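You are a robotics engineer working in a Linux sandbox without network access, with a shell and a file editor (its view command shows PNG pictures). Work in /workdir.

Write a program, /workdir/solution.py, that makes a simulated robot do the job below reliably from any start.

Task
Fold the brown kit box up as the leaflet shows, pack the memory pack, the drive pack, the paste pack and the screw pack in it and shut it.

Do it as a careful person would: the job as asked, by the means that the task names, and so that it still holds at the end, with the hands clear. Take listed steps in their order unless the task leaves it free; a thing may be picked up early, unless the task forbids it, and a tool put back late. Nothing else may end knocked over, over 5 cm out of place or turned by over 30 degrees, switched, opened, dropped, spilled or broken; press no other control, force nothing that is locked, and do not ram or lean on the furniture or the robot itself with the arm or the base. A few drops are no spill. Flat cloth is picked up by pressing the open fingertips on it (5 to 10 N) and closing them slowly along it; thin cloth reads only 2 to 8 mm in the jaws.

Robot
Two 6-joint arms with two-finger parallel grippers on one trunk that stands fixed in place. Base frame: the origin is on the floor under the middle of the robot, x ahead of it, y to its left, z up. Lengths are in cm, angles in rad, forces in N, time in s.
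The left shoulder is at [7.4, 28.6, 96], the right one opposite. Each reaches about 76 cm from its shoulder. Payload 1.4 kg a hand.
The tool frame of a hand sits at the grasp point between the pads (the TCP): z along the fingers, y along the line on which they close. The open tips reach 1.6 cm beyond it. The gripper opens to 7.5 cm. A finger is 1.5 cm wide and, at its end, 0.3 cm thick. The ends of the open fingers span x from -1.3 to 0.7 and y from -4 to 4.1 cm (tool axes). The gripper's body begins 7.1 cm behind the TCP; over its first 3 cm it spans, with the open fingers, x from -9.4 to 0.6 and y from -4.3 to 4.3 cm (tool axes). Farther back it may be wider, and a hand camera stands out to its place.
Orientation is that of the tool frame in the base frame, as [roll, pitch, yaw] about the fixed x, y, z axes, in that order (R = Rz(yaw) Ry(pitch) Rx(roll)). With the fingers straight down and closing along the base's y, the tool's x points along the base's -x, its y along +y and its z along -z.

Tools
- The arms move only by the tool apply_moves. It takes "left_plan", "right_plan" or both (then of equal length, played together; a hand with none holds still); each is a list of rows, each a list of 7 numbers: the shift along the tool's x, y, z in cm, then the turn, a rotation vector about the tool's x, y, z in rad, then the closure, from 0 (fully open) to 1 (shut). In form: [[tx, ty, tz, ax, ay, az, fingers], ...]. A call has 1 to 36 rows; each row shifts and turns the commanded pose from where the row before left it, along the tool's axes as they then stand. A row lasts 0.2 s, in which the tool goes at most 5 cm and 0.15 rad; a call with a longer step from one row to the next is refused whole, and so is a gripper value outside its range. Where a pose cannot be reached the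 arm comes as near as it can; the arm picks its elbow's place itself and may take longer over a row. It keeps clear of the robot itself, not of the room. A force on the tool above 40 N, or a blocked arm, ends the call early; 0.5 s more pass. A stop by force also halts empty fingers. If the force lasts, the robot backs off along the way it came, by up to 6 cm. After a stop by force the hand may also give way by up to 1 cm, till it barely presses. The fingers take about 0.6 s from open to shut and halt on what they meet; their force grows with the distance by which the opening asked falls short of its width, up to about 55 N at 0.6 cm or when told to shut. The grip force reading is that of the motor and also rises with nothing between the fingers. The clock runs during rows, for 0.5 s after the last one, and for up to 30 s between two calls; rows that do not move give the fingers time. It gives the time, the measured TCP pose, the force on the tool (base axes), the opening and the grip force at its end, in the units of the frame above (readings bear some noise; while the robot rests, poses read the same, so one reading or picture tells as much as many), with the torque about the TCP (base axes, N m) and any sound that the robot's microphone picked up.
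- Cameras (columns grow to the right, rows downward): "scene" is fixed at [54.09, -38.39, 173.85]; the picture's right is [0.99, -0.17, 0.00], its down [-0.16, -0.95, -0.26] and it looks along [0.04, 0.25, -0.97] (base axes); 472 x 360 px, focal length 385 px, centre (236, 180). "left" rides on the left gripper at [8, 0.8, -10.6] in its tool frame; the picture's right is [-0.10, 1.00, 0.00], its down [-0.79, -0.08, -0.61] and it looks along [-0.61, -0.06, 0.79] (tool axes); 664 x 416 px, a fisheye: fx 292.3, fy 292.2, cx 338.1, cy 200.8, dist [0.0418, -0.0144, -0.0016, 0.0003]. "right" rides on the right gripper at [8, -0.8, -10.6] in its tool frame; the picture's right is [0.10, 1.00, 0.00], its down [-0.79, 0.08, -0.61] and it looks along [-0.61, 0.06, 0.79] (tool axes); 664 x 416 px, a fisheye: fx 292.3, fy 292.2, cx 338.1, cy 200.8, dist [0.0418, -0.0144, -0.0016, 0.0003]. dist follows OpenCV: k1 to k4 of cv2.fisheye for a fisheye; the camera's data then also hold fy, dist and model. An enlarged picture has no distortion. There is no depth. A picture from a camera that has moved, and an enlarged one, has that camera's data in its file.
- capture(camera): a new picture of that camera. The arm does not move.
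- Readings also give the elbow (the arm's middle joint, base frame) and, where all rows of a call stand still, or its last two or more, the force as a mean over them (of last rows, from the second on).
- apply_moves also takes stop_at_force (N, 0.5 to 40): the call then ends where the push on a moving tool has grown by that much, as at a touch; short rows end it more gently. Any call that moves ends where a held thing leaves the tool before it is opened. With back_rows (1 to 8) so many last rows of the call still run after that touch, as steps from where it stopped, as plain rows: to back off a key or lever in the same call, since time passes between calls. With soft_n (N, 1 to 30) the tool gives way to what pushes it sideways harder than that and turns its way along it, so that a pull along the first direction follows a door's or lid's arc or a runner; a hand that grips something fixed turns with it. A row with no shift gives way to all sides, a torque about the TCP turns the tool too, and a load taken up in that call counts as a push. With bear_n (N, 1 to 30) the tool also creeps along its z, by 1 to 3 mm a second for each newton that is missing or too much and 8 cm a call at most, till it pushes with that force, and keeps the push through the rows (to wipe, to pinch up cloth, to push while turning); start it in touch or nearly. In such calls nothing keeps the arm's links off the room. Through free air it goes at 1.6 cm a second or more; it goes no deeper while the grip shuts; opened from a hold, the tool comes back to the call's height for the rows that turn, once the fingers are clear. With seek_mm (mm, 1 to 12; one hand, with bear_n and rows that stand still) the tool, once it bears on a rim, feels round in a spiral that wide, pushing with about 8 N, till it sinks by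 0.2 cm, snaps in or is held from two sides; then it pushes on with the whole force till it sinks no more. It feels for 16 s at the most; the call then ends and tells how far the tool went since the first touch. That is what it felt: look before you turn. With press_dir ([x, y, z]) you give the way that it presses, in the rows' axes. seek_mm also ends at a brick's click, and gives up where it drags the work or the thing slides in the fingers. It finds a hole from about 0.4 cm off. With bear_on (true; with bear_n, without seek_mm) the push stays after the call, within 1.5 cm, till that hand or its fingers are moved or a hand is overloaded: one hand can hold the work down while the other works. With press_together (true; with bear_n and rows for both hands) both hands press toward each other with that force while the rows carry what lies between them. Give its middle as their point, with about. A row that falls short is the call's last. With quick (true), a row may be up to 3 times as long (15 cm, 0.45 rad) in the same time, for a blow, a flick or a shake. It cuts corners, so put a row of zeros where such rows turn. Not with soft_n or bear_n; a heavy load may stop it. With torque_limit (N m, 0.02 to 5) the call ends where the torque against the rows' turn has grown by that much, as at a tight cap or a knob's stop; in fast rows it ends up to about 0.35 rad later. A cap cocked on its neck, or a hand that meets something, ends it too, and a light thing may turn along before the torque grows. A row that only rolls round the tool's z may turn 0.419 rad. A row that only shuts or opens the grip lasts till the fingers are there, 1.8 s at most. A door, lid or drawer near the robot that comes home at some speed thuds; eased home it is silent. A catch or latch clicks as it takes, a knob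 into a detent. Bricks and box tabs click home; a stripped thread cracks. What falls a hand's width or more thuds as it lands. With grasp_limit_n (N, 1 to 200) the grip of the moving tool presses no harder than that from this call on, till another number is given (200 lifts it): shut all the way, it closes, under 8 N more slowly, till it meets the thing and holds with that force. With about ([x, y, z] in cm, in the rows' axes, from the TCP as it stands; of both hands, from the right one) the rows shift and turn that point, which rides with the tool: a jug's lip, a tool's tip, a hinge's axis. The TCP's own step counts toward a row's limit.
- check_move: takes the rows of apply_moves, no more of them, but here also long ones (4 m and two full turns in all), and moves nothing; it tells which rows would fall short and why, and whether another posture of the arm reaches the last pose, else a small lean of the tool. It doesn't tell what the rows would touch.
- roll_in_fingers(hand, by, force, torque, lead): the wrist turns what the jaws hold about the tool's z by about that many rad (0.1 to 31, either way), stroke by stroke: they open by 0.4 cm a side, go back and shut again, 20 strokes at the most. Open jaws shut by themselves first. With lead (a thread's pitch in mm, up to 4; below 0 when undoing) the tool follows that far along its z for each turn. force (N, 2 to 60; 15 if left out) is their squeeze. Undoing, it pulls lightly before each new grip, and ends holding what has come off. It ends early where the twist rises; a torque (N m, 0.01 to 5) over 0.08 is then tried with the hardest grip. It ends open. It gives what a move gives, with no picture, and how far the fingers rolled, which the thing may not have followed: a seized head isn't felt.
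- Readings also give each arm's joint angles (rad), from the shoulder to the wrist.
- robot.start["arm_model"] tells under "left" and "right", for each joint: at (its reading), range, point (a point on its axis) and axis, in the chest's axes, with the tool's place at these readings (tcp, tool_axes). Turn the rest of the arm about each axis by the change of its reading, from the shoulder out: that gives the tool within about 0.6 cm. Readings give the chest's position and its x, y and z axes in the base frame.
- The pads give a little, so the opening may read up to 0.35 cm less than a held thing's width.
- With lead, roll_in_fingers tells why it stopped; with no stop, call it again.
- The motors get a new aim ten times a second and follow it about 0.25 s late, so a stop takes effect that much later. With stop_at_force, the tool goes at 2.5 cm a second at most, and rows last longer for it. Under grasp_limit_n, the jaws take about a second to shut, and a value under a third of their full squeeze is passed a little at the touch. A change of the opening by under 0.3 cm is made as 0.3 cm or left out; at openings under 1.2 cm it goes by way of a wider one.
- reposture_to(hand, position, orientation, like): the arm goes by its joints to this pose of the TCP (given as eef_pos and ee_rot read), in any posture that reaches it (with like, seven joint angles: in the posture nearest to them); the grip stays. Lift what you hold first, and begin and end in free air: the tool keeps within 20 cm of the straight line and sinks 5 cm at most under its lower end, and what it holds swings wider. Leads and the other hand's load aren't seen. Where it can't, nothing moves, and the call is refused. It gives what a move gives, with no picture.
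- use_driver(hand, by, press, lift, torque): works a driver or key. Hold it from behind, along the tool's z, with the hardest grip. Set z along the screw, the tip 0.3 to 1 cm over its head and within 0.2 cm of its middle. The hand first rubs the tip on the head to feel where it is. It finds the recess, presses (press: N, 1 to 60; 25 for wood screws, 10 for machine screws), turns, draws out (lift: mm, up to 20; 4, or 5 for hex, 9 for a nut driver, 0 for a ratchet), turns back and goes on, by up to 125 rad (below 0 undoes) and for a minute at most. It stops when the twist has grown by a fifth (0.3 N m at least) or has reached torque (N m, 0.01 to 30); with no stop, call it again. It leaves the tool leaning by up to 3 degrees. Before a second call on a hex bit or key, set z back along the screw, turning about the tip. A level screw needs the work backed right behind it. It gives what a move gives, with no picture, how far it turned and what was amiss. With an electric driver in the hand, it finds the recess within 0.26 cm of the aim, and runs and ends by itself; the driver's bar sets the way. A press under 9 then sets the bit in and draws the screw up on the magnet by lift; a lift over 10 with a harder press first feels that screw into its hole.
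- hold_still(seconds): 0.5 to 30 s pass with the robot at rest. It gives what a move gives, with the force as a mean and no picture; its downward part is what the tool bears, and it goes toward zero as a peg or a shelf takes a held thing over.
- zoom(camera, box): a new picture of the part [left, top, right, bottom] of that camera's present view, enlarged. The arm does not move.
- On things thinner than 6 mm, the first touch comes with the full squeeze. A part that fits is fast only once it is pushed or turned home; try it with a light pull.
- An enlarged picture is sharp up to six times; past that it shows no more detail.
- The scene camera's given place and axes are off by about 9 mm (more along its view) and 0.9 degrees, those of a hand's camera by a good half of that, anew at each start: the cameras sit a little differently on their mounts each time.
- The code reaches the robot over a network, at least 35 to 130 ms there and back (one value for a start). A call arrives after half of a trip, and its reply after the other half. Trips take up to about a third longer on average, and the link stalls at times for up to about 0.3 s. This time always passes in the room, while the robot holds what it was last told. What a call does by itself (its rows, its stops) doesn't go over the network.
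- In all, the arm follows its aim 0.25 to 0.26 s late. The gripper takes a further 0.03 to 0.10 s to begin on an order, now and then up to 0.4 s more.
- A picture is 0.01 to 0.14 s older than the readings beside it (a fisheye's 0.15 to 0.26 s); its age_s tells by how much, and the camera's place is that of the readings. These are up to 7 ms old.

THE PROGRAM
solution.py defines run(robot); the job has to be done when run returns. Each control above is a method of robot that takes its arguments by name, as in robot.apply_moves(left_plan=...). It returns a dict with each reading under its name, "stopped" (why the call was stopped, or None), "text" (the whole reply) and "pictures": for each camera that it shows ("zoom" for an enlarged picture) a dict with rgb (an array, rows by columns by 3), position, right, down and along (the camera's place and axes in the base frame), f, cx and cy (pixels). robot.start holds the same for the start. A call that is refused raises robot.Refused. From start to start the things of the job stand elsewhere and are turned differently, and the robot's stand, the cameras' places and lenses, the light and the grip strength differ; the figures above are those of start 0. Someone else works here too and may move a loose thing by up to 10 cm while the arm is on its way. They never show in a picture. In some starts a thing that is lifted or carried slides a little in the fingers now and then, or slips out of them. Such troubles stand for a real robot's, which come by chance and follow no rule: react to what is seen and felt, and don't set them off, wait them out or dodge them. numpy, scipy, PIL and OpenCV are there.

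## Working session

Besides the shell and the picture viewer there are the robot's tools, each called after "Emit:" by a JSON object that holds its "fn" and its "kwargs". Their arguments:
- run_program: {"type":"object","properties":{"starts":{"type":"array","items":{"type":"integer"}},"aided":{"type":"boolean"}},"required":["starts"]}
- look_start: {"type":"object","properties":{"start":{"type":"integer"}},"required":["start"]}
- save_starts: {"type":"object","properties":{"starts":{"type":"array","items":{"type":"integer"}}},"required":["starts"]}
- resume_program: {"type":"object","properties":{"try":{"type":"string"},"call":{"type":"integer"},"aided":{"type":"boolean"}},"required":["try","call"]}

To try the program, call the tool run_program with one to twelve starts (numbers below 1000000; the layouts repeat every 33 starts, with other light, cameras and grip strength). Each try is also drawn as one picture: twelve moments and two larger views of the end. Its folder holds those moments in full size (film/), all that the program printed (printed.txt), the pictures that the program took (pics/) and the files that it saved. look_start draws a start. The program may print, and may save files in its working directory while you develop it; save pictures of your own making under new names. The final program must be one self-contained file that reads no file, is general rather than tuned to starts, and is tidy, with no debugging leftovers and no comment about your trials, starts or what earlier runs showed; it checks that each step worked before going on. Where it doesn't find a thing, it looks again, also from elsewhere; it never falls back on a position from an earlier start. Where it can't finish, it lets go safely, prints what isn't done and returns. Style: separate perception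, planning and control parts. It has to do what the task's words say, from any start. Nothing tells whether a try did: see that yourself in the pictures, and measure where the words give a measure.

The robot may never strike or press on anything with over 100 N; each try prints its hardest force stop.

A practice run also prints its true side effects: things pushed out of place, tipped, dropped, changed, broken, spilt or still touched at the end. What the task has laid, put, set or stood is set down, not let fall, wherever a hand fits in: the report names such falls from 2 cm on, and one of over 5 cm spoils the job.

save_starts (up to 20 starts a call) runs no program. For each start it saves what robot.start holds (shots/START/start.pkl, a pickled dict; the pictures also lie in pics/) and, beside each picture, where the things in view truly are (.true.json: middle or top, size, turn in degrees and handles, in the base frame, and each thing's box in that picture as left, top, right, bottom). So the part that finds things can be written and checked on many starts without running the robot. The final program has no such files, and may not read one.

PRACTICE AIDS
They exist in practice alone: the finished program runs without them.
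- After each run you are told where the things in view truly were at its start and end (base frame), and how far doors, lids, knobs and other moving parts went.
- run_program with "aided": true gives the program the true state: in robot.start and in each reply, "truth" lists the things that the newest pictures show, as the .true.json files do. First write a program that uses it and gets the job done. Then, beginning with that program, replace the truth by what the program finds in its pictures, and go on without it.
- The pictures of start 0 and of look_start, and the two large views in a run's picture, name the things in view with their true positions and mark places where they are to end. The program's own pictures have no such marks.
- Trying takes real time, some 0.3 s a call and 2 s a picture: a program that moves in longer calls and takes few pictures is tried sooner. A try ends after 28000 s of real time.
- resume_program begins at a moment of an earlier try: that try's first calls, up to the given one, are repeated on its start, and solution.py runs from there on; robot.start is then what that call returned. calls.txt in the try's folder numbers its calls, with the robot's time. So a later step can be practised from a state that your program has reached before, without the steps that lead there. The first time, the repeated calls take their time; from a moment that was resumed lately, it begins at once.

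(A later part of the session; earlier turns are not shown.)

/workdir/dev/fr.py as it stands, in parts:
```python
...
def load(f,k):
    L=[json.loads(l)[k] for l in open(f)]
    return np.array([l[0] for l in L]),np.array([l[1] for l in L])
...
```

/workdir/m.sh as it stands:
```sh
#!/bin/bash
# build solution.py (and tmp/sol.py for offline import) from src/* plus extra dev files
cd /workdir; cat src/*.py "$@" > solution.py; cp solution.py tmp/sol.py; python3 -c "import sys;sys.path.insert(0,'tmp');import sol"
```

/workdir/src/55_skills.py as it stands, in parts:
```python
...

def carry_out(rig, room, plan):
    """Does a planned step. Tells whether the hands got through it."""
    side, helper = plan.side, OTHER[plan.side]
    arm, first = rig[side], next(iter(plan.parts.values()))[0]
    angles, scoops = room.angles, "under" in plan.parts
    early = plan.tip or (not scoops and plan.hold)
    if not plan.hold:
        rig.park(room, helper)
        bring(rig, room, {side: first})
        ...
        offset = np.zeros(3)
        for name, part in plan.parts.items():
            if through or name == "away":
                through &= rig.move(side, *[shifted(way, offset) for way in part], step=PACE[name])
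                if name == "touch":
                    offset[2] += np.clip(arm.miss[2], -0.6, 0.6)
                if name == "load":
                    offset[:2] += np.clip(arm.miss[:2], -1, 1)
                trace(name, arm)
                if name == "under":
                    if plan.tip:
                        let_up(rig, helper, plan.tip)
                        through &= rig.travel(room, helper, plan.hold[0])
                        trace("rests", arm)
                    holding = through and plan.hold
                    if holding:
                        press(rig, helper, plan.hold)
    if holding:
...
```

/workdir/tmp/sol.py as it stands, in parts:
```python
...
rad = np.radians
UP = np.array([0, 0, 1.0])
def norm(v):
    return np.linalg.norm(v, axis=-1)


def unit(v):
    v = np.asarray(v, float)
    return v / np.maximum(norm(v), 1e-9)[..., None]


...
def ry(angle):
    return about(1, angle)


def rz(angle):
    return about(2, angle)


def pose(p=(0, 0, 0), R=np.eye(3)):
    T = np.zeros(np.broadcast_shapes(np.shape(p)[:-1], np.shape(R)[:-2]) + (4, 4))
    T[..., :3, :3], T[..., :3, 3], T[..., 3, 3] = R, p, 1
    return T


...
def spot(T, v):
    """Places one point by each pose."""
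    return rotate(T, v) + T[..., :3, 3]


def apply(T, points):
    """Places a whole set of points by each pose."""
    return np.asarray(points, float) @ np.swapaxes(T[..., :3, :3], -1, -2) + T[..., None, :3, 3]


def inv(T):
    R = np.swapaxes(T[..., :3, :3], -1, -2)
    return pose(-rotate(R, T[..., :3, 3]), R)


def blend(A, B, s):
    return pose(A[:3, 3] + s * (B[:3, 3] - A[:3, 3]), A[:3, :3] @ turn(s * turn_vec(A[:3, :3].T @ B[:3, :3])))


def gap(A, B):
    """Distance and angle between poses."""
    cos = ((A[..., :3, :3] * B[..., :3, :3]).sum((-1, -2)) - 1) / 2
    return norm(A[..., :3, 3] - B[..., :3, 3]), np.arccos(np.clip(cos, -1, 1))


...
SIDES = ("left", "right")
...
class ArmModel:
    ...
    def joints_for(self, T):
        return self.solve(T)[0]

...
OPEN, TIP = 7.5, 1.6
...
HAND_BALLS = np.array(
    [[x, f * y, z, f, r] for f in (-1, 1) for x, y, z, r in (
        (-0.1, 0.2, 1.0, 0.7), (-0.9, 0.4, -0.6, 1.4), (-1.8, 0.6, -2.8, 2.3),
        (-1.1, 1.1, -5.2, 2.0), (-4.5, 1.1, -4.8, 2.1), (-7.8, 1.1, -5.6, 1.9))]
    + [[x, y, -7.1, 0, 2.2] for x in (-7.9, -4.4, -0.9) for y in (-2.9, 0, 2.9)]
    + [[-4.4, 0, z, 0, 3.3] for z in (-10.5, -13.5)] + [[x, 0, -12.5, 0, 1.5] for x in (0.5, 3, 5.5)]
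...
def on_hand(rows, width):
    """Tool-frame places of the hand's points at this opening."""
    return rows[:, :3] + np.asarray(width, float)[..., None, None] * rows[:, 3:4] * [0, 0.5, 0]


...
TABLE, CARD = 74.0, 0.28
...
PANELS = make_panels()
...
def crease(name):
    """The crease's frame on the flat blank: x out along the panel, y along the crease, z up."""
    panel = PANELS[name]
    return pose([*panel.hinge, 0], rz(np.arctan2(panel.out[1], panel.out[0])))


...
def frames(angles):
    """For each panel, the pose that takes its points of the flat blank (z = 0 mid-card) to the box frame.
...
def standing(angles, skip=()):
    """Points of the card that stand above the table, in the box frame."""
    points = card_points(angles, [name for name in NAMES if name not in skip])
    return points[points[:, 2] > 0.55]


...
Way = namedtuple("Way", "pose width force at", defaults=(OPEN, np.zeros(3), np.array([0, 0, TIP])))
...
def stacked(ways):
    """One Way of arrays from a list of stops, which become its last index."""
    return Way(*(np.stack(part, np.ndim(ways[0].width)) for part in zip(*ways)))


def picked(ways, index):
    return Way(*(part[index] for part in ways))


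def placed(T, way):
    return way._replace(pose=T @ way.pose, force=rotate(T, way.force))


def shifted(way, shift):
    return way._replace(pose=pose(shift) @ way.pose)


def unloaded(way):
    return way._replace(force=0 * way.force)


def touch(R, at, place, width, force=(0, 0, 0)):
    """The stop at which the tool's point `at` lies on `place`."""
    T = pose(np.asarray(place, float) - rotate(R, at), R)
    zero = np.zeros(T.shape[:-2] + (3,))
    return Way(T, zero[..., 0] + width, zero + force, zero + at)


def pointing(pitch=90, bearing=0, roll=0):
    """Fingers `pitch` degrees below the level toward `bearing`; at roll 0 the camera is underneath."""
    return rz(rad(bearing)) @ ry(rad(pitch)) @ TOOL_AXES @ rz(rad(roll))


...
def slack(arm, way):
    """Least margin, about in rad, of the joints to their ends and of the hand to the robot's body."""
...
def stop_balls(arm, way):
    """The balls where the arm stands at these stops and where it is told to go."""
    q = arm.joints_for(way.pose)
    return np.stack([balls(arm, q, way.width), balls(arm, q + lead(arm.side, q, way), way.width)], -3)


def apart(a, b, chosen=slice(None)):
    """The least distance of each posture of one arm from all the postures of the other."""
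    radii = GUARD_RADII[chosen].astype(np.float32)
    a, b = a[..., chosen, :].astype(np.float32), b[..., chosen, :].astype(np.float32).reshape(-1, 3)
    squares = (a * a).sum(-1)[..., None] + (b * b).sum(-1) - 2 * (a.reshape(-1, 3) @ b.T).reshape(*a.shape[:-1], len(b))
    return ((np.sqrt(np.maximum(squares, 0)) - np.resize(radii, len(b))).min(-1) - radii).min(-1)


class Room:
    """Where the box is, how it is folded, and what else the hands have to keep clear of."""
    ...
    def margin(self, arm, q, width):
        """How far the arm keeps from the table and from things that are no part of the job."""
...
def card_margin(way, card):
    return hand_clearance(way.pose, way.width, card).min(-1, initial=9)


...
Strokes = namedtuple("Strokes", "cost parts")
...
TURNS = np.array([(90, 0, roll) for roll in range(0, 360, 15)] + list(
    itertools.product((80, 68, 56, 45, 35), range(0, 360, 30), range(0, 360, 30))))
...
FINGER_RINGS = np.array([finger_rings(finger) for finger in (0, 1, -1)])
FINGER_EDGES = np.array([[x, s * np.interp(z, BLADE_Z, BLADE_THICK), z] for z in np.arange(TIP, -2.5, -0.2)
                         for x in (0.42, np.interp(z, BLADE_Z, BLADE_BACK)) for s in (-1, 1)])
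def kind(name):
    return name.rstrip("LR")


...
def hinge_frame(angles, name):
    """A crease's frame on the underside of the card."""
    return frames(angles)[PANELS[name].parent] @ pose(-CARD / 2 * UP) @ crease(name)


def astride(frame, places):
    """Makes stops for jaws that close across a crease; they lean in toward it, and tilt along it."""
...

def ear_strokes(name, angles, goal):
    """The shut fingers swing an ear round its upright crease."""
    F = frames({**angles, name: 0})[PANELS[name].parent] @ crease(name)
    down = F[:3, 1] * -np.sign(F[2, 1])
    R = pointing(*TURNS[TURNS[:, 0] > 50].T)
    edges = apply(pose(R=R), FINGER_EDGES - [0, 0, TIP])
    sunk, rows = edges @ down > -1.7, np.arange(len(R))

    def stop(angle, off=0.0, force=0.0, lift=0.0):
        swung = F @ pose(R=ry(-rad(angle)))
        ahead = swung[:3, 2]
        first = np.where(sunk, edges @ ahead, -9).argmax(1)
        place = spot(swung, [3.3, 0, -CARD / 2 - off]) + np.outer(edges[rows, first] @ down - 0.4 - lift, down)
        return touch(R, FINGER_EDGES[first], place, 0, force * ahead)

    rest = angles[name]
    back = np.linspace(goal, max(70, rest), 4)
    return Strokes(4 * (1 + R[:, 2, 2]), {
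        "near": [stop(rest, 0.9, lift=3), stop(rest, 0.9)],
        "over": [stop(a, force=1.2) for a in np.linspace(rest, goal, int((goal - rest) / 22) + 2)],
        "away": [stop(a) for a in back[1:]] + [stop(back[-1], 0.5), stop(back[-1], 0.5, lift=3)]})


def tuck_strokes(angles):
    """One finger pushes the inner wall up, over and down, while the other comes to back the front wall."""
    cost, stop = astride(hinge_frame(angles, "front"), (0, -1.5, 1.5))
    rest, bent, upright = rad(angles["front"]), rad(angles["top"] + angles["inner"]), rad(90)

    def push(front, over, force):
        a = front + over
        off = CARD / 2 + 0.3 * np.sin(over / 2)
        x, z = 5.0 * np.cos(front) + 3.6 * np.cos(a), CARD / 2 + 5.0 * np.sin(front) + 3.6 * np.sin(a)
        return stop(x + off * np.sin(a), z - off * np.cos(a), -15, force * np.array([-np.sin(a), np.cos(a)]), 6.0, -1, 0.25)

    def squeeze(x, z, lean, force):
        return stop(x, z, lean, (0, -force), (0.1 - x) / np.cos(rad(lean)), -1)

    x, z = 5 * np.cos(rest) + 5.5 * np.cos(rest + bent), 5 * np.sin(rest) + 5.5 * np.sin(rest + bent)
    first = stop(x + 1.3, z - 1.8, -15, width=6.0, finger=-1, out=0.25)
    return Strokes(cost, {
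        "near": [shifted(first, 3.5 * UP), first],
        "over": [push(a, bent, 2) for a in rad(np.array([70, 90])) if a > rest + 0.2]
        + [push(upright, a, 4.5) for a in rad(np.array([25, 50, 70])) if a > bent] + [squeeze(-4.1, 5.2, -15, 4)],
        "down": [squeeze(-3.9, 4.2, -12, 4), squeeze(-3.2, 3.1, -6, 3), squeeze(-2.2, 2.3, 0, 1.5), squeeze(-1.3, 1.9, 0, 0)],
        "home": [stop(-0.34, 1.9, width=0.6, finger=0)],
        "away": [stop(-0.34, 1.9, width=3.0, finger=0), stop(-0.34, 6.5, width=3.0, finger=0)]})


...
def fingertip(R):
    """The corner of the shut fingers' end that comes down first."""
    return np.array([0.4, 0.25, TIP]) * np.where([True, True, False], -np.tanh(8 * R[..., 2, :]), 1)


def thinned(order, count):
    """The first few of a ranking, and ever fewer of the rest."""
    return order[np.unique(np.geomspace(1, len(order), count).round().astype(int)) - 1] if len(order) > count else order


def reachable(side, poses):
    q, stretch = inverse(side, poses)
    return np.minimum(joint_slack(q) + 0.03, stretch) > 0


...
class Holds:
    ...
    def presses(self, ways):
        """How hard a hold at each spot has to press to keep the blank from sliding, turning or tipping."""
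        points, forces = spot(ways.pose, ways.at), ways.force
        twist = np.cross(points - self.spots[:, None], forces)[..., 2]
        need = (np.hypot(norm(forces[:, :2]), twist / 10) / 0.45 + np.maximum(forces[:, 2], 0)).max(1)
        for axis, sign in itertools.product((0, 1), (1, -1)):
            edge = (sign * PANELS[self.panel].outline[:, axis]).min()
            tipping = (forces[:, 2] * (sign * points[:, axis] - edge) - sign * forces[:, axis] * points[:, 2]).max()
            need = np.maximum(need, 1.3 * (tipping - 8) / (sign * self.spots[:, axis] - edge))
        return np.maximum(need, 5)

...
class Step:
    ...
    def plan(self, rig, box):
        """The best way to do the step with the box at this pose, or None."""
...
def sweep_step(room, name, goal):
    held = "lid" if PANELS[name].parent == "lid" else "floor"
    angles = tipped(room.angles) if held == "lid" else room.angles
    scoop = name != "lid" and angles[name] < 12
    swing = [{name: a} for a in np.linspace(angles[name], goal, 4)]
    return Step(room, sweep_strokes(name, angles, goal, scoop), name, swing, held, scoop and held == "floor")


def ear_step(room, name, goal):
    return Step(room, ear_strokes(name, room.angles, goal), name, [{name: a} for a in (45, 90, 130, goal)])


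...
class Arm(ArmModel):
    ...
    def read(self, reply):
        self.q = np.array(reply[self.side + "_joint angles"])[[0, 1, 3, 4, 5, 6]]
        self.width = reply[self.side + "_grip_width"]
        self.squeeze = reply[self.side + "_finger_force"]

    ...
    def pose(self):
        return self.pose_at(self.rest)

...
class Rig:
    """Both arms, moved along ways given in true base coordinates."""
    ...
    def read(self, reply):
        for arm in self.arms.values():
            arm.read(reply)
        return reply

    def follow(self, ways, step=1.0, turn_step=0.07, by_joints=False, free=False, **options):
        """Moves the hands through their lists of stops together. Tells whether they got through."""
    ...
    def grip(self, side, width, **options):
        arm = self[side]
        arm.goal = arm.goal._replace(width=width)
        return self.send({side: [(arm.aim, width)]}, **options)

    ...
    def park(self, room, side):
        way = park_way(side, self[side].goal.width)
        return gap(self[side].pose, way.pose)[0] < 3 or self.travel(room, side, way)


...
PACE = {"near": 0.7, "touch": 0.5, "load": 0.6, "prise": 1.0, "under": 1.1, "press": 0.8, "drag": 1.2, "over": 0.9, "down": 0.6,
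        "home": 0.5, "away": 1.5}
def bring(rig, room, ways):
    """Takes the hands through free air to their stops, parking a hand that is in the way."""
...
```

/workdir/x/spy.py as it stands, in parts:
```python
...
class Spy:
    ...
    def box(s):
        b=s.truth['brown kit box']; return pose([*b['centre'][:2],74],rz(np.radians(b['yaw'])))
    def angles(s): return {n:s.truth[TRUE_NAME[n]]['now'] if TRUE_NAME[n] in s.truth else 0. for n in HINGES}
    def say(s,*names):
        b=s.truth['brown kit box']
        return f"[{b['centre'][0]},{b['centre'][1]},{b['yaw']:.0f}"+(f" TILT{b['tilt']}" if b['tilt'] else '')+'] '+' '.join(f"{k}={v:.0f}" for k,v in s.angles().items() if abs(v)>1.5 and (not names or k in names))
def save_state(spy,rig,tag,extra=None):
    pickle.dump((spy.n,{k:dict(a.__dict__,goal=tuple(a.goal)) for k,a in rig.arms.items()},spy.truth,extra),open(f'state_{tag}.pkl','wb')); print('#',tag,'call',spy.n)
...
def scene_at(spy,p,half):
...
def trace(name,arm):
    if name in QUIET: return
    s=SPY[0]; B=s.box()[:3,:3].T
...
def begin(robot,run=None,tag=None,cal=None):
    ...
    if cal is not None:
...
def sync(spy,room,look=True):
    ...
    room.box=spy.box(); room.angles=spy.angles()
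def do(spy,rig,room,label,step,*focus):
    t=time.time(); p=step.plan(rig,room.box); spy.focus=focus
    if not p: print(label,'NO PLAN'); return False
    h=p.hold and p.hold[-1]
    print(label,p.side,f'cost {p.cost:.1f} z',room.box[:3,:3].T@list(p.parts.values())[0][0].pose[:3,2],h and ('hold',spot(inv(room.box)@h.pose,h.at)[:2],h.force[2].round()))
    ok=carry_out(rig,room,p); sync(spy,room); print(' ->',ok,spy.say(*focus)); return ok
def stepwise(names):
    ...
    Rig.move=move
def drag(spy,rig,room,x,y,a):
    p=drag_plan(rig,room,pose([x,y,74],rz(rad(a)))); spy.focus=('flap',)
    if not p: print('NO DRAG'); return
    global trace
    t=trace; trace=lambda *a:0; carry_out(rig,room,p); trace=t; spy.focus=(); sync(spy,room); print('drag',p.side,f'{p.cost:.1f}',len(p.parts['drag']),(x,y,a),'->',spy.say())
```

Emit:
{"fn": "resume_program", "kwargs": {"try": "041_start9", "call": 87, "aided": true}}

```text
start 9: the program ran to its end; ended at 317 s after 72 calls; force stops 0; side effects: none; picture: runs/042_start9/film.png
truly, at the start (base frame, cm): brown kit box middle [45.8, 12.2, 74.1], turned -29.0 degrees; memory pack middle [63.8, -6.5, 75.2], turned -46.0 degrees; brown kit box inside top [45.9, 12.3, 74.3], turned -29.0 degrees; drive pack middle [68.8, -1.6, 75.2], turned -46.0 degrees; paste pack middle [58.7, -11.3, 75.3], turned -46.0 degrees; screw pack middle [53.8, -15.9, 75.3], turned -46.0 degrees; brown kit box left front ear middle [31.5, 10.2, 74.1], turned to -0.0 degrees (shut 90.0, open 0.0); brown kit box left side middle [35.8, 17.8, 74.1], turned to 0.0 degrees (shut 90.0, open 0.0); brown kit box front wall middle [41.7, 4.7, 74.1], turned to -0.0 degrees (shut 90.0, open 0.0); brown kit box wall top middle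 [40.3, 2.3, 74.1], turned to -0.0 degrees (shut 90.0, open 0.0); brown kit box inner wall middle [39.0, -0.1, 74.1], turned to -0.0 degrees (shut 90.0, open 0.0); brown kit box left back ear middle [39.9, 25.2, 74.1], turned to 0.0 degrees (shut 90.0, open 0.0); brown kit box back wall middle [50.0, 19.7, 74.1], turned to -0.0 degrees (shut 90.0, open 0.0); brown kit box right front ear middle [51.7, -1.1, 74.1], turned to -0.0 degrees (shut 90.0, open 0.0); brown kit box left lid wing middle [45.0, 32.0, 74.1], turned to 0.0 degrees (shut 90.0, open 0.0); brown kit box right side middle [55.9, 6.5, 74.1], turned to 0.0 degrees (shut 90.0, open 0.0)
truly, at the end (base frame, cm): brown kit box middle [38.7, 7.9, 74.2], turned -36.0 degrees; memory pack middle [63.8, -6.5, 75.2], turned -46.0 degrees; brown kit box inside top [38.8, 8.0, 74.3], turned -36.0 degrees; drive pack middle [68.8, -1.6, 75.2], turned -46.0 degrees; paste pack middle [58.7, -11.3, 75.3], turned -46.0 degrees; screw pack middle [53.8, -15.9, 75.3], turned -46.0 degrees; brown kit box left lid wing middle [39.9, 27.5, 75.8], turned to 0.1 degrees (shut 90.0, open 0.0); brown kit box left back ear middle [35.2, 20.7, 76.4], turned to -17.2 degrees (shut 90.0, open 0.0); brown kit box lid flap middle [52.5, 27.2, 77.8], turned to 1.1 degrees (shut 90.0, open 0.0); brown kit box left side middle [31.0, 13.4, 76.5], turned to 81.8 degrees (shut 90.0, open 0.0); brown kit box lid middle [48.3, 21.2, 75.7], turned to 15.6 degrees (shut 90.0, open 0.0); brown kit box back wall middle [43.7, 14.9, 74.1], turned to -0.0 degrees (shut 90.0, open 0.0); brown kit box left front ear middle [25.3, 6.9, 76.4], turned to -17.2 degrees (shut 90.0, open 0.0); brown kit box right front ear middle [41.6, -4.9, 76.5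], turned to -1.2 degrees (shut 90.0, open 0.0); brown kit box inner wall middle [30.6, -3.5, 74.2], turned to -0.0 degrees (shut 90.0, open 0.0); brown kit box right lid wing middle [56.9, 15.4, 75.7], turned to 0.0 degrees (shut 90.0, open 0.0)
truly, parts that move: brown kit box left front ear turns from 90 (shut) to 0 (open) degrees: -0 at the start, -34.5 to -0 on the way, -17.2 at the end; brown kit box left side turns from 90 (shut) to 0 (open) degrees: 0 at the start, 0 to 149.2 on the way, 81.8 at the end; brown kit box front wall turns from 90 (shut) to 0 (open) degrees: -0 at the start, -0 to 0.1 on the way, 0 at the end; brown kit box wall top turns from 90 (shut) to 0 (open) degrees: -0 at the start, -0 to -0 on the way, -0 at the end; brown kit box inner wall turns from 90 (shut) to 0 (open) degrees: -0 at the start, -0 to -0 on the way, -0 at the end; brown kit box left back ear turns from 90 (shut) to 0 (open) degrees: 0 at the start, -34.5 to 1.4 on the way, -17.2 at the end; brown kit box back wall turns from 90 (shut) to 0 (open) degrees: -0 at the start, -1.4 to 6.6 on the way, -0 at the end; brown kit box right front ear turns from 90 (shut) to 0 (open) degrees: -0 at the start, -1.2 to -0 on the way, -1.2 at the end
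sideR:158 right cost 1.1 z [ 0.    0.37 -0.93] ('hold', array([-6. ,  3.5]), np.float64(-7.0))
   over    miss [1.52 0.34 0.2 ] felt [-3.1  0.1 -3.1] w0.0 [38.7,7.9,-35] lid=15 sideR=134
 -> True [38.7,7.9,-35] lid=15 sideR=68
sideR:178 right cost 1.0 z [ 0.    0.37 -0.93] ('hold', array([-6. ,  3.5]), np.float64(-6.0))
   over    miss [3.23 1.13 0.94] felt [-4.1  0.2 -4.6] w0.0 [38.7,7.9,-35] lid=15 sideR=135
 -> True [38.7,7.9,-35] lid=15 sideR=74
sideR:178 right cost 1.0 z [ 0.    0.37 -0.93] ('hold', array([-6. ,  3.5]), np.float64(-6.0))
   over    miss [3.07 1.01 0.85] felt [-4.   0.4 -4.4] w0.0 [38.7,7.9,-35] lid=15 sideR=135
 -> True [38.7,7.9,-35] lid=15 sideR=77
sideL:158 left cost 1.2 z [ 0.19 -0.32 -0.93] ('hold', array([ 6. , -3.5]), np.float64(-6.0))
   over    miss [-1.37 -0.13  0.37] felt [ 4.3 -2.5 -7.5] w0.0 [38.7,7.9,-35] lid=15 sideL=139
 -> True [38.7,7.9,-35] lid=16 sideL=70
sideL:178 left cost 1.0 z [ 0.15  0.09 -0.98] ('hold', array([ 6. , -3.5]), np.float64(-7.0))
   over    miss [-0.72  0.02  1.64] felt [  5.2  -2.4 -18.2] w0.0 [38.7,7.9,-36] lid=16 sideL=147
 -> True [38.7,7.9,-36] lid=16 sideL=78
sideL:178 left cost 1.0 z [ 0.15  0.09 -0.98] ('hold', array([ 6. , -3.5]), np.float64(-6.0))
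   over    miss [-0.67  0.22  1.49] felt [  4.7  -2.5 -17.1] w0.0 [38.7,7.9,-36] lid=16 sideL=149
 -> True [38.7,7.9,-36] lid=16 sideL=82
# sides call 159
```

```bash
cd /workdir; python3 - <<'E'
p='src/55_skills.py'; s=open(p).read()
s=s.replace("def carry_out(rig, room, plan):","def carry_out(rig, room, plan, dwell=0):").replace('''                trace(name, arm)
                if name == "under":''','''                if name == "over" and dwell:
                    rig.read(rig.robot.hold_still(seconds=dwell))
                trace(name, arm)
                if name == "under":''')
open(p,'w').write(s)
p='x/spy.py'; s=open(p).read()
s=s.replace("def do(spy,rig,room,label,step,*focus):","def do(spy,rig,room,label,step,*focus,**kw):").replace("ok=carry_out(rig,room,p);","ok=carry_out(rig,room,p,**kw);")
open(p,'w').write(s)
E
cat > x/t1.py <<'E'
def run(robot):
    spy,rig,room=begin(robot,'041_start9','sideL'); A=lambda n:room.angles[n]
    for n,d in (('sideR',25),('sideL',0),('sideL',0),('sideL',10),('sideR',25)):
        do(spy,rig,room,f'{n}:{d}',sweep_step(room,n,142),n,dwell=d)
    save_state(spy,rig,'sides')
    for n in ('earR','earL','heelR','heelL'):
        do(spy,rig,room,n,ear_step(room,n,145 if n[0]=='e' else 160),n,'side'+n[-1])
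    save_state(spy,rig,'ears'); scene_at(spy,room.box[:3,3],16)
E
./m.sh x/spy.py x/t1.py
```

```text
(no output)
```

Emit:
{"fn": "resume_program", "kwargs": {"try": "041_start9", "call": 87, "aided": true}}

```text
start 9: the program ran to its end; ended at 420 s after 96 calls; force stops 0; side effects: none; picture: runs/043_start9/film.png
truly, at the start (base frame, cm): brown kit box middle [45.8, 12.2, 74.1], turned -29.0 degrees; memory pack middle [63.8, -6.5, 75.2], turned -46.0 degrees; brown kit box inside top [45.9, 12.3, 74.3], turned -29.0 degrees; drive pack middle [68.8, -1.6, 75.2], turned -46.0 degrees; paste pack middle [58.7, -11.3, 75.3], turned -46.0 degrees; screw pack middle [53.8, -15.9, 75.3], turned -46.0 degrees; brown kit box left front ear middle [31.5, 10.2, 74.1], turned to -0.0 degrees (shut 90.0, open 0.0); brown kit box left side middle [35.8, 17.8, 74.1], turned to 0.0 degrees (shut 90.0, open 0.0); brown kit box front wall middle [41.7, 4.7, 74.1], turned to -0.0 degrees (shut 90.0, open 0.0); brown kit box wall top middle [40.3, 2.3, 74.1], turned to -0.0 degrees (shut 90.0, open 0.0); brown kit box inner wall middle [39.0, -0.1, 74.1], turned to -0.0 degrees (shut 90.0, open 0.0); brown kit box left back ear middle [39.9, 25.2, 74.1], turned to 0.0 degrees (shut 90.0, open 0.0); brown kit box back wall middle [50.0, 19.7, 74.1], turned to -0.0 degrees (shut 90.0, open 0.0); brown kit box right front ear middle [51.7, -1.1, 74.1], turned to -0.0 degrees (shut 90.0, open 0.0); brown kit box left lid wing middle [45.0, 32.0, 74.1], turned to 0.0 degrees (shut 90.0, open 0.0); brown kit box right side middle [55.9, 6.5, 74.1], turned to 0.0 degrees (shut 90.0, open 0.0)
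truly, at the end (base frame, cm): brown kit box middle [39.5, 9.0, 74.2], turned -29.0 degrees; memory pack middle [63.8, -6.5, 75.2], turned -46.0 degrees; brown kit box inside top [39.5, 9.1, 74.3], turned -29.0 degrees; drive pack middle [68.8, -1.6, 75.2], turned -46.0 degrees; paste pack middle [58.7, -11.3, 75.3], turned -46.0 degrees; screw pack middle [53.8, -15.9, 75.3], turned -46.0 degrees; brown kit box right side middle [47.8, 4.3, 76.5], turned to 80.7 degrees (shut 90.0, open 0.0); brown kit box left back ear middle [35.4, 21.0, 76.5], turned to 1.4 degrees (shut 90.0, open 0.0); brown kit box right front ear middle [43.0, -3.0, 76.6], turned to 11.3 degrees (shut 90.0, open 0.0); brown kit box left side middle [31.1, 13.6, 76.5], turned to 80.8 degrees (shut 90.0, open 0.0); brown kit box front wall middle [35.3, 1.5, 74.2], turned to 0.2 degrees (shut 90.0, open 0.0); brown kit box wall top middle [33.9, -0.9, 74.2], turned to -0.2 degrees (shut 90.0, open 0.0); brown kit box left lid wing middle [38.5, 28.6, 75.9], turned to 0.1 degrees (shut 90.0, open 0.0); brown kit box inner wall middle [32.6, -3.3, 74.2], turned to 1.3 degrees (shut 90.0, open 0.0); brown kit box back wall middle [43.6, 16.4, 74.1], turned to -0.0 degrees (shut 90.0, open 0.0); brown kit box right back ear middle [51.9, 11.8, 76.5], turned to 1.4 degrees (shut 90.0, open 0.0)
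truly, parts that move: brown kit box left front ear turns from 90 (shut) to 0 (open) degrees: -0 at the start, -3.8 to 1.5 on the way, 1.4 at the end; brown kit box left side turns from 90 (shut) to 0 (open) degrees: 0 at the start, 0 to 136.5 on the way, 80.8 at the end; brown kit box front wall turns from 90 (shut) to 0 (open) degrees: -0 at the start, -4.3 to 0.2 on the way, 0.2 at the end; brown kit box wall top turns from 90 (shut) to 0 (open) degrees: -0 at the start, -0.2 to 2.1 on the way, -0.2 at the end; brown kit box inner wall turns from 90 (shut) to 0 (open) degrees: -0 at the start, -0 to 1.4 on the way, 1.3 at the end; brown kit box left back ear turns from 90 (shut) to 0 (open) degrees: 0 at the start, -3.8 to 1.5 on the way, 1.4 at the end; brown kit box back wall turns from 90 (shut) to 0 (open) degrees: -0 at the start, -0 to 1.3 on the way, -0 at the end; brown kit box right front ear turns from 90 (shut) to 0 (open) degrees: -0 at the start, -2.7 to 29.7 on the way, 11.3 at the end
sideR:25 right cost 1.1 z [ 0.    0.37 -0.93] ('hold', array([-6. ,  3.5]), np.float64(-7.0))
   over    miss [ 0.94  0.05 -0.4 ] felt [-3.  -0.8 -0.6] w0.0 [38.6,8.0,-35] sideR=131
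 -> True [38.6,8.0,-35] sideR=77
sideL:0 left cost 1.2 z [ 0.09 -0.15 -0.98] ('hold', array([ 3. , -3.5]), np.float64(-7.0))
   over    miss [-0.14 -0.02  0.12] felt [ 2.  -0.2 -2.3] w7.5 [38.6,8.0,-35] sideL=135
 -> True [38.6,8.0,-35] sideL=68
sideL:0 left cost 1.0 z [ 0.  0. -1.] ('hold', array([ 6. , -3.5]), np.float64(-6.0))
   over    miss [0.03 0.13 0.13] felt [ 1.9 -0.4 -3.3] w0.0 [38.6,8.0,-35] sideL=136
 -> True [38.6,8.0,-35] sideL=72
sideL:10 left cost 0.9 z [ 0.  0. -1.] ('hold', array([ 6. , -3.5]), np.float64(-6.0))
   over    miss [0.12 0.01 0.18] felt [ 1.8 -0.2 -4. ] w0.0 [38.7,8.0,-35] sideL=136
 -> True [38.7,8.0,-35] sideL=81
sideR:25 right cost 1.0 z [ 0.    0.37 -0.93] ('hold', array([-6., -0.]), np.float64(-6.0))
   over    miss [ 0.56  0.1  -0.3 ] felt [-2.5 -0.8 -0.9] w0.0 [38.6,8.0,-35] sideR=136
 -> True [38.6,8.0,-35] sideR=81
# sides call 140
earR right cost 0.5 z [ 0.  0. -1.] ('hold', array([-6. ,  3.5]), np.float64(-5.0))
   over    miss [ 1.96 -2.34 -0.25] felt [-3.   4.4 -0.4] w0.0 [39.6,9.0,-28 TILT1] sideR=100 earR=30
 -> True [38.6,8.8,-33] sideR=81 earR=12
earL right cost 1.1 z [-0.19  0.32 -0.93] ('hold', array([6. , 3.5]), np.float64(-5.0))
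   over    miss [-1.15 -0.25 -0.02] felt [1.1 0.6 0. ] w0.0 [38.8,8.6,-32] sideL=110
 -> True [38.9,7.7,-26] sideL=81
heelR left cost 0.6 z [ 0.17 -0.   -0.98] ('hold', array([-6. , -3.5]), np.float64(-5.0))
   over    miss [1.48 0.39 0.54] felt [-0.9 -0.9  0.9] w0.0 [38.8,7.4,-28] sideR=98
 -> True [38.4,8.6,-22] sideR=81
heelL left cost 0.6 z [ 0.  0. -1.] ('hold', array([ 6. , -3.5]), np.float64(-5.0))
   over    miss [-1.18  0.11 -0.12] felt [ 0.3 -0.8 -1.2] w0.0 [38.4,8.5,-21] sideL=97
 -> True [39.5,9.0,-29] sideL=81
# ears call 182
```

```bash
cd /workdir; python3 - <<'E'
p='src/45_strokes.py'; s=open(p).read()
old=s[s.index('def ear_strokes'):s.index('def tuck_strokes')]
new='''def ear_strokes(name, angles, goal):
    """The shut fingers swing an ear round its upright crease; they touch it low, or else the side would give way."""
    F = frames({**angles, PANELS[name].parent: 86, name: 0})[PANELS[name].parent] @ crease(name)
    up = np.sign(F[2, 1])
    length = 6.06 if kind(name) == "ear" else 5.46
    turned = np.tile(pointing(*TURNS[TURNS[:, 0] > 40].T), (2, 1, 1))
    follows = np.repeat([0, 0.6], len(turned) // 2)
    rows, heights = np.arange(len(turned)), {}

    def stop(angle, off=0.0, force=0.0, lift=0.0):
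        swung = F @ pose(R=ry(-rad(angle)))
        R = rz(-up * follows * rad(angle)) @ turned
        edges = apply(pose([length - 1.3, -up * 1.1, 0], swung[:3, :3].T @ R), FINGER_EDGES - [0, 0, TIP])
        on_ear = (edges[..., 0] < length + 0.1) & (edges[..., 1] * up < 2.2)
        first = np.where(on_ear, edges[..., 2], -9).argmax(1)
        heights[angle] = edges[rows, first, 1] * up + 2.45
        place = apply(swung, edges[rows, first] * [1, 1, 0] - [0, 0, CARD / 2 + off]) + lift * UP
        return touch(R, FINGER_EDGES[first], place, 0, force * swung[:3, 2])

    rest = angles[name]
    back = np.linspace(goal, max(70, rest), 4)
    parts = {"near": [stop(rest, 1, lift=4.5), stop(rest, 1)],
             "over": [stop(a, force=1.3) for a in np.linspace(rest, goal, int((goal - rest) / 22) + 2)],
             "away": [stop(a) for a in back[1:]] + [stop(back[-1], 0.7), stop(back[-1], 0.7, lift=4.5)]}
    leverage = np.array([height * np.cos(rad(angle)) for angle, height in heights.items()])
    return Strokes(1 + turned[:, 2, 2] + leverage.max(0).clip(0) - 0.3 * leverage.min(0), parts)


'''
s=s.replace(old,new).replace("np.arange(TIP, -2.5, -0.2)","np.arange(TIP, -3.6, -0.25)").replace("return np.maximum(need, 5)","return np.maximum(need, 8 if forces.any() else 4)")
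open(p,'w').write(s)
E
./m.sh; cat > tmp/a.py <<'E'
import sys,time,pickle; sys.path.insert(0,'/workdir/tmp')
from sol import *
np.set_printoptions(precision=2,suppress=True,linewidth=160)
class R: start=pickle.load(open('/workdir/shots/9/start.pkl','rb'))
rig=Rig(R); room=Room(); room.angles.update(lid=16,sideL=81,sideR=81); box=pose([38.6,8,74],rz(rad(-35)))
for n in ('earR','earL','heelR','heelL'):
    t=time.time(); s=ear_step(room,n,145); p=s.plan(rig,box); print(n,len(s.cost),p and (p.side,p.cost),time.time()-t)
    for w in p.parts['over'][::2]: w=placed(inv(box),w); print('  ',spot(w.pose,w.at),w.at,w.pose[:3,2],w.pose[:3,0],w.force)
    room.angles[n]=80
E
OPENBLAS_NUM_THREADS=1 python3 tmp/a.py
```

```text
earR 1118 ('right', np.float64(2.9916816350298503)) 0.5396113395690918
   [  9.39 -10.86   1.63] [0.42 0.25 1.6 ] [-0.61  0.35 -0.71] [-0.5  -0.87 -0.  ] [-1.3   0.    0.09]
   [ 5.97 -9.76  1.86] [0.42 0.25 1.6 ] [-0.41  0.58 -0.71] [-0.82 -0.58 -0.  ] [-0.97  0.86  0.07]
   [ 4.94 -6.5   1.99] [-0.4   0.25  1.6 ] [-0.13  0.7  -0.71] [-0.98 -0.18 -0.  ] [-0.16  1.29  0.01]
   [ 5.51 -3.43  1.95] [-0.4   0.25  1.6 ] [ 0.18  0.68 -0.71] [-0.97  0.25 -0.  ] [ 0.73  1.07 -0.05]
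earL 1118 ('right', np.float64(5.705674810399891)) 0.5972747802734375
   [ -9.48 -11.95   2.82] [ 0.42 -0.84 -0.9 ] [-0.35  0.61 -0.71] [ 0.35 -0.61 -0.71] [ 1.3  -0.    0.09]
   [-6.35 -9.56  4.67] [-2.27 -0.74 -0.4 ] [-0.35  0.61 -0.71] [ 0.35 -0.61 -0.71] [0.97 0.86 0.07]
   [-4.08 -6.64  4.83] [-2.27 -0.74 -0.4 ] [-0.35  0.61 -0.71] [ 0.35 -0.61 -0.71] [0.16 1.29 0.01]
   [-5.44 -3.37  2.06] [-0.4   0.25  1.6 ] [-0.35  0.61 -0.71] [ 0.35 -0.61 -0.71] [-0.73  1.07 -0.05]
heelR 1118 ('left', np.float64(6.289276642432899)) 0.5618081092834473
   [ 9.44 11.2   2.34] [-1.55  0.59  0.35] [ 0.09 -0.15 -0.98] [ 0.49 -0.85  0.17] [-1.3   0.    0.09]
   [6.5  9.4  4.89] [ 0.42  0.99 -1.65] [ 0.09 -0.15 -0.98] [ 0.49 -0.85  0.17] [-0.97 -0.86  0.07]
   [4.8  6.53 3.07] [0.42 0.59 0.35] [ 0.09 -0.15 -0.98] [ 0.49 -0.85  0.17] [-0.16 -1.29  0.01]
   [5.92 3.71 1.82] [ 0.42 -0.25  1.6 ] [ 0.09 -0.15 -0.98] [ 0.49 -0.85  0.17] [ 0.73 -1.07 -0.05]
heelL 1118 ('left', np.float64(3.0444140371988504)) 0.6280138492584229
   [-9.4   9.74  1.69] [ 0.42 -0.25  1.6 ] [ 0.56  0.   -0.83] [ 0.41 -0.87  0.28] [ 1.3  -0.    0.09]
   [-6.7   8.94  1.89] [ 0.42 -0.25  1.6 ] [ 0.51 -0.24 -0.83] [ 0.01 -0.96  0.28] [ 0.97 -0.86  0.07]
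   [-5.15  6.48  2.01] [ 0.42 -0.25  1.6 ] [ 0.36 -0.43 -0.83] [-0.39 -0.88  0.28] [ 0.16 -1.29  0.01]
   [-5.65  3.52  1.99] [ 0.42 -0.25  1.6 ] [ 0.15 -0.54 -0.83] [-0.72 -0.63  0.28] [-0.73 -1.07 -0.05]
```

```bash
cd /workdir; sed -i 's/PANELS\[name\].parent: 86, name: 0/PANELS[name].parent: 90, name: 0/; s/np.repeat(\[0, 0.6\], len(turned) \/\/ 2)/np.repeat([0, 0.4, 0.8], len(turned) \/\/ 3)/; s/\[TURNS\[:, 0\] > 40\].T), (2, 1, 1))/[TURNS[:, 0] > 40].T), (3, 1, 1))/; s/-up \* 1.1, 0\]/-up * 1.3, 0]/' src/45_strokes.py; ./m.sh;OPENBLAS_NUM_THREADS=1 python3 tmp/a.py
```

```text
earR 1692 ('right', np.float64(2.7609117137780514)) 0.6932878494262695
   [  9.29 -10.64   1.47] [0.42 0.25 1.6 ] [-0.35  0.61 -0.71] [-0.87 -0.5  -0.  ] [-1.3 -0.   0. ]
   [ 5.95 -9.66  1.47] [0.42 0.25 1.6 ] [-0.16  0.69 -0.71] [-0.97 -0.23 -0.  ] [-0.97  0.86  0.  ]
   [ 4.07 -6.6   1.47] [0.42 0.25 1.6 ] [ 0.04  0.71 -0.71] [-1.    0.05 -0.  ] [-0.16  1.29 -0.  ]
   [ 5.42 -3.45  1.47] [-0.4   0.25  1.6 ] [ 0.24  0.67 -0.71] [-0.94  0.34 -0.  ] [ 0.73  1.07 -0.  ]
earL 1692 ('right', np.float64(6.447574277577394)) 0.7564122676849365
   [ -9.29 -11.95   2.76] [ 0.42 -0.84 -0.9 ] [-0.35  0.61 -0.71] [ 0.35 -0.61 -0.71] [ 1.3 -0.   0. ]
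   [-6.12 -9.47  4.65] [-2.5  -0.79 -0.65] [-0.35  0.61 -0.71] [ 0.35 -0.61 -0.71] [0.97 0.86 0.  ]
   [-3.93 -6.62  4.65] [-2.5  -0.79 -0.65] [-0.35  0.61 -0.71] [ 0.35 -0.61 -0.71] [0.16 1.29 0.  ]
   [-5.33 -3.38  1.57] [-0.4   0.25  1.6 ] [-0.35  0.61 -0.71] [ 0.35 -0.61 -0.71] [-0.73  1.07  0.  ]
heelR 1692 ('left', np.float64(6.150192006314741)) 0.6561603546142578
   [ 9.29 11.2   2.25] [-1.55  0.59  0.35] [ 0.09 -0.15 -0.98] [ 0.49 -0.85  0.17] [-1.3 -0.   0. ]
   [6.27 9.29 4.56] [ 0.42  0.99 -1.65] [ 0.09 -0.15 -0.98] [ 0.49 -0.85  0.17] [-0.97 -0.86  0.  ]
   [4.69 6.52 2.59] [0.42 0.59 0.35] [ 0.09 -0.15 -0.98] [ 0.49 -0.85  0.17] [-0.16 -1.29 -0.  ]
   [5.81 3.72 1.36] [ 0.42 -0.25  1.6 ] [ 0.09 -0.15 -0.98] [ 0.49 -0.85  0.17] [ 0.73 -1.07 -0.  ]
heelL 1692 ('left', np.float64(2.525674629496827)) 0.7028918266296387
   [-9.29  9.76  1.47] [ 0.42 -0.25  1.6 ] [ 0.32 -0.19 -0.93] [ 0.45 -0.83  0.32] [ 1.3 -0.   0. ]
   [-6.52  9.01  1.47] [ 0.42 -0.25  1.6 ] [ 0.26 -0.27 -0.93] [ 0.19 -0.93  0.32] [ 0.97 -0.86  0.  ]
   [-4.88  6.5   1.47] [ 0.42 -0.25  1.6 ] [ 0.17 -0.33 -0.93] [-0.08 -0.94  0.32] [ 0.16 -1.29 -0.  ]
   [-5.76  3.68  1.38] [0.42 0.25 1.6 ] [ 0.07 -0.37 -0.93] [-0.35 -0.88  0.32] [-0.73 -1.07 -0.  ]
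```

```bash
cd /workdir; sed -i 's/PANELS\[name\].parent: 90, name: 0/PANELS[name].parent: 93, name: 0/' src/45_strokes.py; cat > src/47_moving.py <<'E'


# ======================================================================== planning: moving the box

DRAG_SPOTS = {"floor": [(0, 0), (-5, 0), (5, 0), (0, -4), (0, 4), (-6.5, -4), (6.5, -4), (-6.5, 4), (6.5, 4)],
              "front": [(-7, -8.6), (0, -8.6), (7, -8.6)], "inner": [(-6.5, -14), (0, -14), (6.5, -14)],
              "back": [(-7, 8.6), (0, 8.6), (7, 8.6)], "lid": [(-6.5, 14), (6.5, 14), (0, 15), (-6.5, 20), (6.5, 20)]}
DRAG_PRESS = 9.0


def course(start, target):
    """Poses of the box on its way."""
    far, angle = gap(start, target)
    return np.array([blend(start, target, s) for s in np.linspace(0, 1, int(max(far / 4, angle / 0.15)) + 3)])


def usable(room, arm, ways, cost, groups, most):
    """Of each group of ways, the best few that the arm can follow without touching anything."""
    found = np.flatnonzero(reachable(arm.side, ways.pose).all(1))
    least = slack(arm, picked(ways, found)).min(1)
    found, cost = found[least > 0.07], (cost[found] + 4 * np.maximum(0, 0.3 - least))[least > 0.07]
    chosen = np.concatenate([np.zeros(0, int)] + [
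        thinned(np.flatnonzero(groups[found] == g)[np.argsort(cost[groups[found] == g])], most) for g in set(groups[found])])
    if len(chosen):
        own = picked(ways, found[chosen])
        chosen = chosen[room.margin(arm, arm.joints_for(own.pose), own.width).min(1) > 0.6]
    return found[chosen], cost[chosen]


def drag_plan(rig, room, target):
    """Fingertips press on the flat blank and slide it: one to shift it, two far apart to turn it as well."""
    flat = [name for name in DRAG_SPOTS if frames(room.angles)[name][2, 2] > np.cos(rad(4))]
    spots = np.array([[*at, CARD] for name in flat for at in DRAG_SPOTS[name]])
    boxes, turned = course(room.box, target), pointing(*TURNS[TURNS[:, 0] > 50].T)
    which = np.repeat(np.arange(len(spots)), len(turned))
    R = np.tile(turned, (len(spots), 1, 1))[:, None]
    places = np.swapaxes(apply(boxes, spots), 0, 1)[which]
    ways = touch(R, fingertip(R), places, 0, DRAG_PRESS * (0.45 * unit(np.gradient(places, axis=1)) - UP))
    card = standing(room.angles)
    clear = np.ones(len(R), bool)
    for k in (0, -1) if len(card) else ():
        centres = apply(inv(boxes[k]) @ ways.pose[:, k], on_hand(HAND_BALLS, 0))
        clear &= (cKDTree(card).query(centres, distance_upper_bound=5)[0] - HAND_BALLS[:, 4]).min(1) > 0.6
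    ways, which = picked(ways, clear), which[clear]
    best = {side: usable(room, rig[side], ways, 1 + ways.pose[:, 0, 2, 2], which, 12) for side in SIDES}
    options = []
    if gap(room.box, target)[1] < rad(4):
        options = [(cost + 0.1 * norm(spots[which[i]]), {side: i}) for side in SIDES for i, cost in zip(*best[side])]
    elif len(best["left"][0]) and len(best["right"][0]):
        (left, left_cost), (right, right_cost) = best["left"], best["right"]
        keys = [0, len(boxes) // 2, -1]
        own = {side: stop_balls(rig[side], picked(ways, np.ix_(best[side][0], keys)))[:, :, 1] for side in SIDES}
        for n, (i, cost) in enumerate(zip(left, left_cost)):
            between = norm(spots[which[right]] - spots[which[i]])
            guard = np.min([apart(own["right"][:, k], own["left"][n, k]) for k in range(3)], 0)
            total = cost + right_cost + 30 / np.maximum(between, 1) + 0.3 * np.maximum(0, 4 - guard)
            options += [(total[k], {"left": i, "right": right[k]}) for k in np.flatnonzero((between > 15) & (guard > 1))]
    if not options:
        return None
    hands = {}
    for side, i in min(options, key=lambda option: option[0])[1].items():
        path = [picked(ways, (i, k)) for k in range(len(boxes))]
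        first, last = unloaded(path[0]), unloaded(path[-1])
        hands[side] = {"near": [shifted(first, 1.5 * UP)], "press": [first, first._replace(force=-DRAG_PRESS * UP)],
                       "drag": path, "away": [last._replace(force=-DRAG_PRESS * UP), last, shifted(last, 1.5 * UP)]}
    return hands


def lead_plan(rig, room, target):
    """The jaws take a standing side wall from above and lead the box."""
    cost, grips = [], []
    for name in ("sideL", "sideR"):
        more, stop = astride(hinge_frame(room.angles, name), (0, -3, 3))
        x = 4.2 * np.cos(rad(room.angles[name]))
        if room.angles[name] > 70:
            cost.append(more)
            grips.append(stop(x, 2.8, room.angles[name] - 90, width=3.0, finger=0))
    grips, boxes = Way(*(np.concatenate(part) for part in zip(*grips))), course(room.box, target)
    ways, card = stacked([placed(box, grips) for box in boxes]), standing(room.angles)
    options = [(total, side, i) for side in SIDES
               for i, total in zip(*usable(room, rig[side], ways, np.concatenate(cost), np.zeros(len(grips.width)), 30))]
    for _, side, i in sorted(options):
        if card_margin(picked(grips, i), card) > 0.3:
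            path = [picked(ways, (i, k)) for k in range(len(boxes))]
            shut = [way._replace(width=0.0) for way in path]
            return {side: {"near": [shifted(path[0], 3.5 * UP), path[0]], "grip": shut[:1], "drag": shut,
                           "open": path[-1:], "away": [shifted(path[-1], 3.5 * UP)]}}
    return None


def move_plan(rig, room, target):
    """Named lists of stops for each hand that take the box to the target or part of the way, or None."""
    walled = max(room.angles["sideL"], room.angles["sideR"]) > 70
    shift = pose(target[:3, 3], room.box[:3, :3])
    goals = [target, blend(room.box, target, 0.5), shift, blend(room.box, shift, 0.5), blend(room.box, target, 0.25)]
    for goal in goals:
        far, angle = gap(room.box, goal)
        for plan in (lead_plan, drag_plan) if walled else (drag_plan,):
            hands = (far > 1 or angle > rad(4)) and plan(rig, room, goal)
            if hands:
                return hands
    return None
E
cat >> src/55_skills.py <<'E'


def act(rig, room, hands):
    """Takes one hand or both through their named lists of stops together."""
    for side in SIDES:
        if side not in hands:
            rig.park(room, side)
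    bring(rig, room, {side: parts["near"][0] for side, parts in hands.items()})
    through = True
    for name in next(iter(hands.values())):
        if name in ("grip", "open"):
            for side, parts in hands.items():
                rig.grip(side, parts[name][0].width)
        elif through or name == "away":
            through &= rig.follow({side: parts[name] for side, parts in hands.items()}, step=PACE[name])
    return through
E
python3 - <<'E'
p='/workdir/x/spy.py'; s=open(p).read()
s=s[:s.index('def drag(')]+'''def drag(spy,rig,room,x,y,a,n=4):
    T=pose([x,y,74],rz(rad(a)))
    for k in range(n):
        far,ang=gap(room.box,T)
        if far<1.2 and ang<rad(5): break
        t=time.time(); p=move_plan(rig,room,T); t=time.time()-t
        if not p: print('NO DRAG'); return
        d={s:(spot(inv(room.box)@v['drag'][0].pose,v['drag'][0].at)[:2].round(0).tolist()) for s,v in p.items()}
        ok=act(rig,room,p); spy.focus=(); sync(spy,room); print('drag',ok,d,'grip' in list(p.values())[0],f'{t:.1f}s',(x,y,a),'->',spy.say('lid','sideL','sideR'))
'''
open(p,'w').write(s)
E
cat > x/t1.py <<'E'
def run(robot):
    spy,rig,room=begin(robot,'043_start9','sides'); A=lambda n:room.angles[n]
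    for n,p in (('earR',None),('heelL',None),('earL',(42,8,-45)),('heelR',(35,12,-25))):
        if p: drag(spy,rig,room,*p)
        do(spy,rig,room,n,ear_step(room,n,140 if n[0]=='e' else 150),n,'side'+n[-1],dwell=8)
    save_state(spy,rig,'ears'); scene_at(spy,room.box[:3,3],16)
E
./m.sh x/spy.py x/t1.py; cat > tmp/a.py <<'E'
import sys,time,pickle; sys.path.insert(0,'/workdir/tmp')
from sol import *
np.set_printoptions(precision=2,suppress=True,linewidth=160)
class R: start=pickle.load(open('/workdir/shots/9/start.pkl','rb'))
rig=Rig(R); room=Room(); P=lambda x,y,a:pose([x,y,74],rz(rad(a)))
for a,b in(((40,8,-35),(40,8,-80)),((45,22,-100),(38,8,-40)),((38,8,-100),(38,8,-40))):
    room.box=P(*a); t=time.time(); p=move_plan(rig,room,P(*b)); print(time.time()-t,p and {s:[spot(v['drag'][k].pose,v['drag'][k].at) for k in(0,-1)] for s,v in p.items()})
room.angles.update(lid=16,sideL=81,sideR=81); room.box=P(38.6,8,-35)
t=time.time(); p=move_plan(rig,room,P(42,8,-45)); print(time.time()-t,p and {s:list(v) for s,v in p.items()})
for n,ps in (('earL',[(42,8,-45),(44,8,-35),(40,8,-60),(42,2,-10)]),('heelR',[(35,12,-25),(36,15,-10),(34,0,-70)])):
    s=ear_step(room,n,145); print(n,[(q,(p:=s.plan(rig,P(*q))) and (p.side,round(p.cost,1))) for q in ps])
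E
OPENBLAS_NUM_THREADS=1 python3 tmp/a.py
```

```text
2.35479998588562 {'left': [array([46.15, 28.11, 74.28]), array([58.57, 17.87, 74.28])], 'right': [array([37.29, -7.2 , 74.28]), array([27.34, -0.83, 74.28])]}
1.3192338943481445 {'left': [array([65.82, 24.93, 74.28]), array([45.88, 27.5 , 74.28])], 'right': [array([30.08, 18.03, 74.28]), array([33.98, -6.9 , 74.28])]}
2.1554830074310303 {'left': [array([58.82, 10.93, 74.28]), array([45.88, 27.5 , 74.28])], 'right': [array([23.08,  4.03, 74.28]), array([33.98, -6.9 , 74.28])]}
0.012220144271850586 {'left': ['near', 'grip', 'drag', 'open', 'away']}
earL [((42, 8, -45), ('right', np.float64(4.3))), ((44, 8, -35), ('right', np.float64(3.2))), ((40, 8, -60), ('left', np.float64(4.9))), ((42, 2, -10), ('right', np.float64(3.0)))]
heelR [((35, 12, -25), ('left', np.float64(3.2))), ((36, 15, -10), ('left', np.float64(3.0))), ((34, 0, -70), ('right', np.float64(3.3)))]
```

```bash
cd /workdir; sed -i 's/(42,8,-45)/(44,9,-33)/' x/t1.py; ./m.sh x/spy.py x/t1.py
```

```text
(no output)
```

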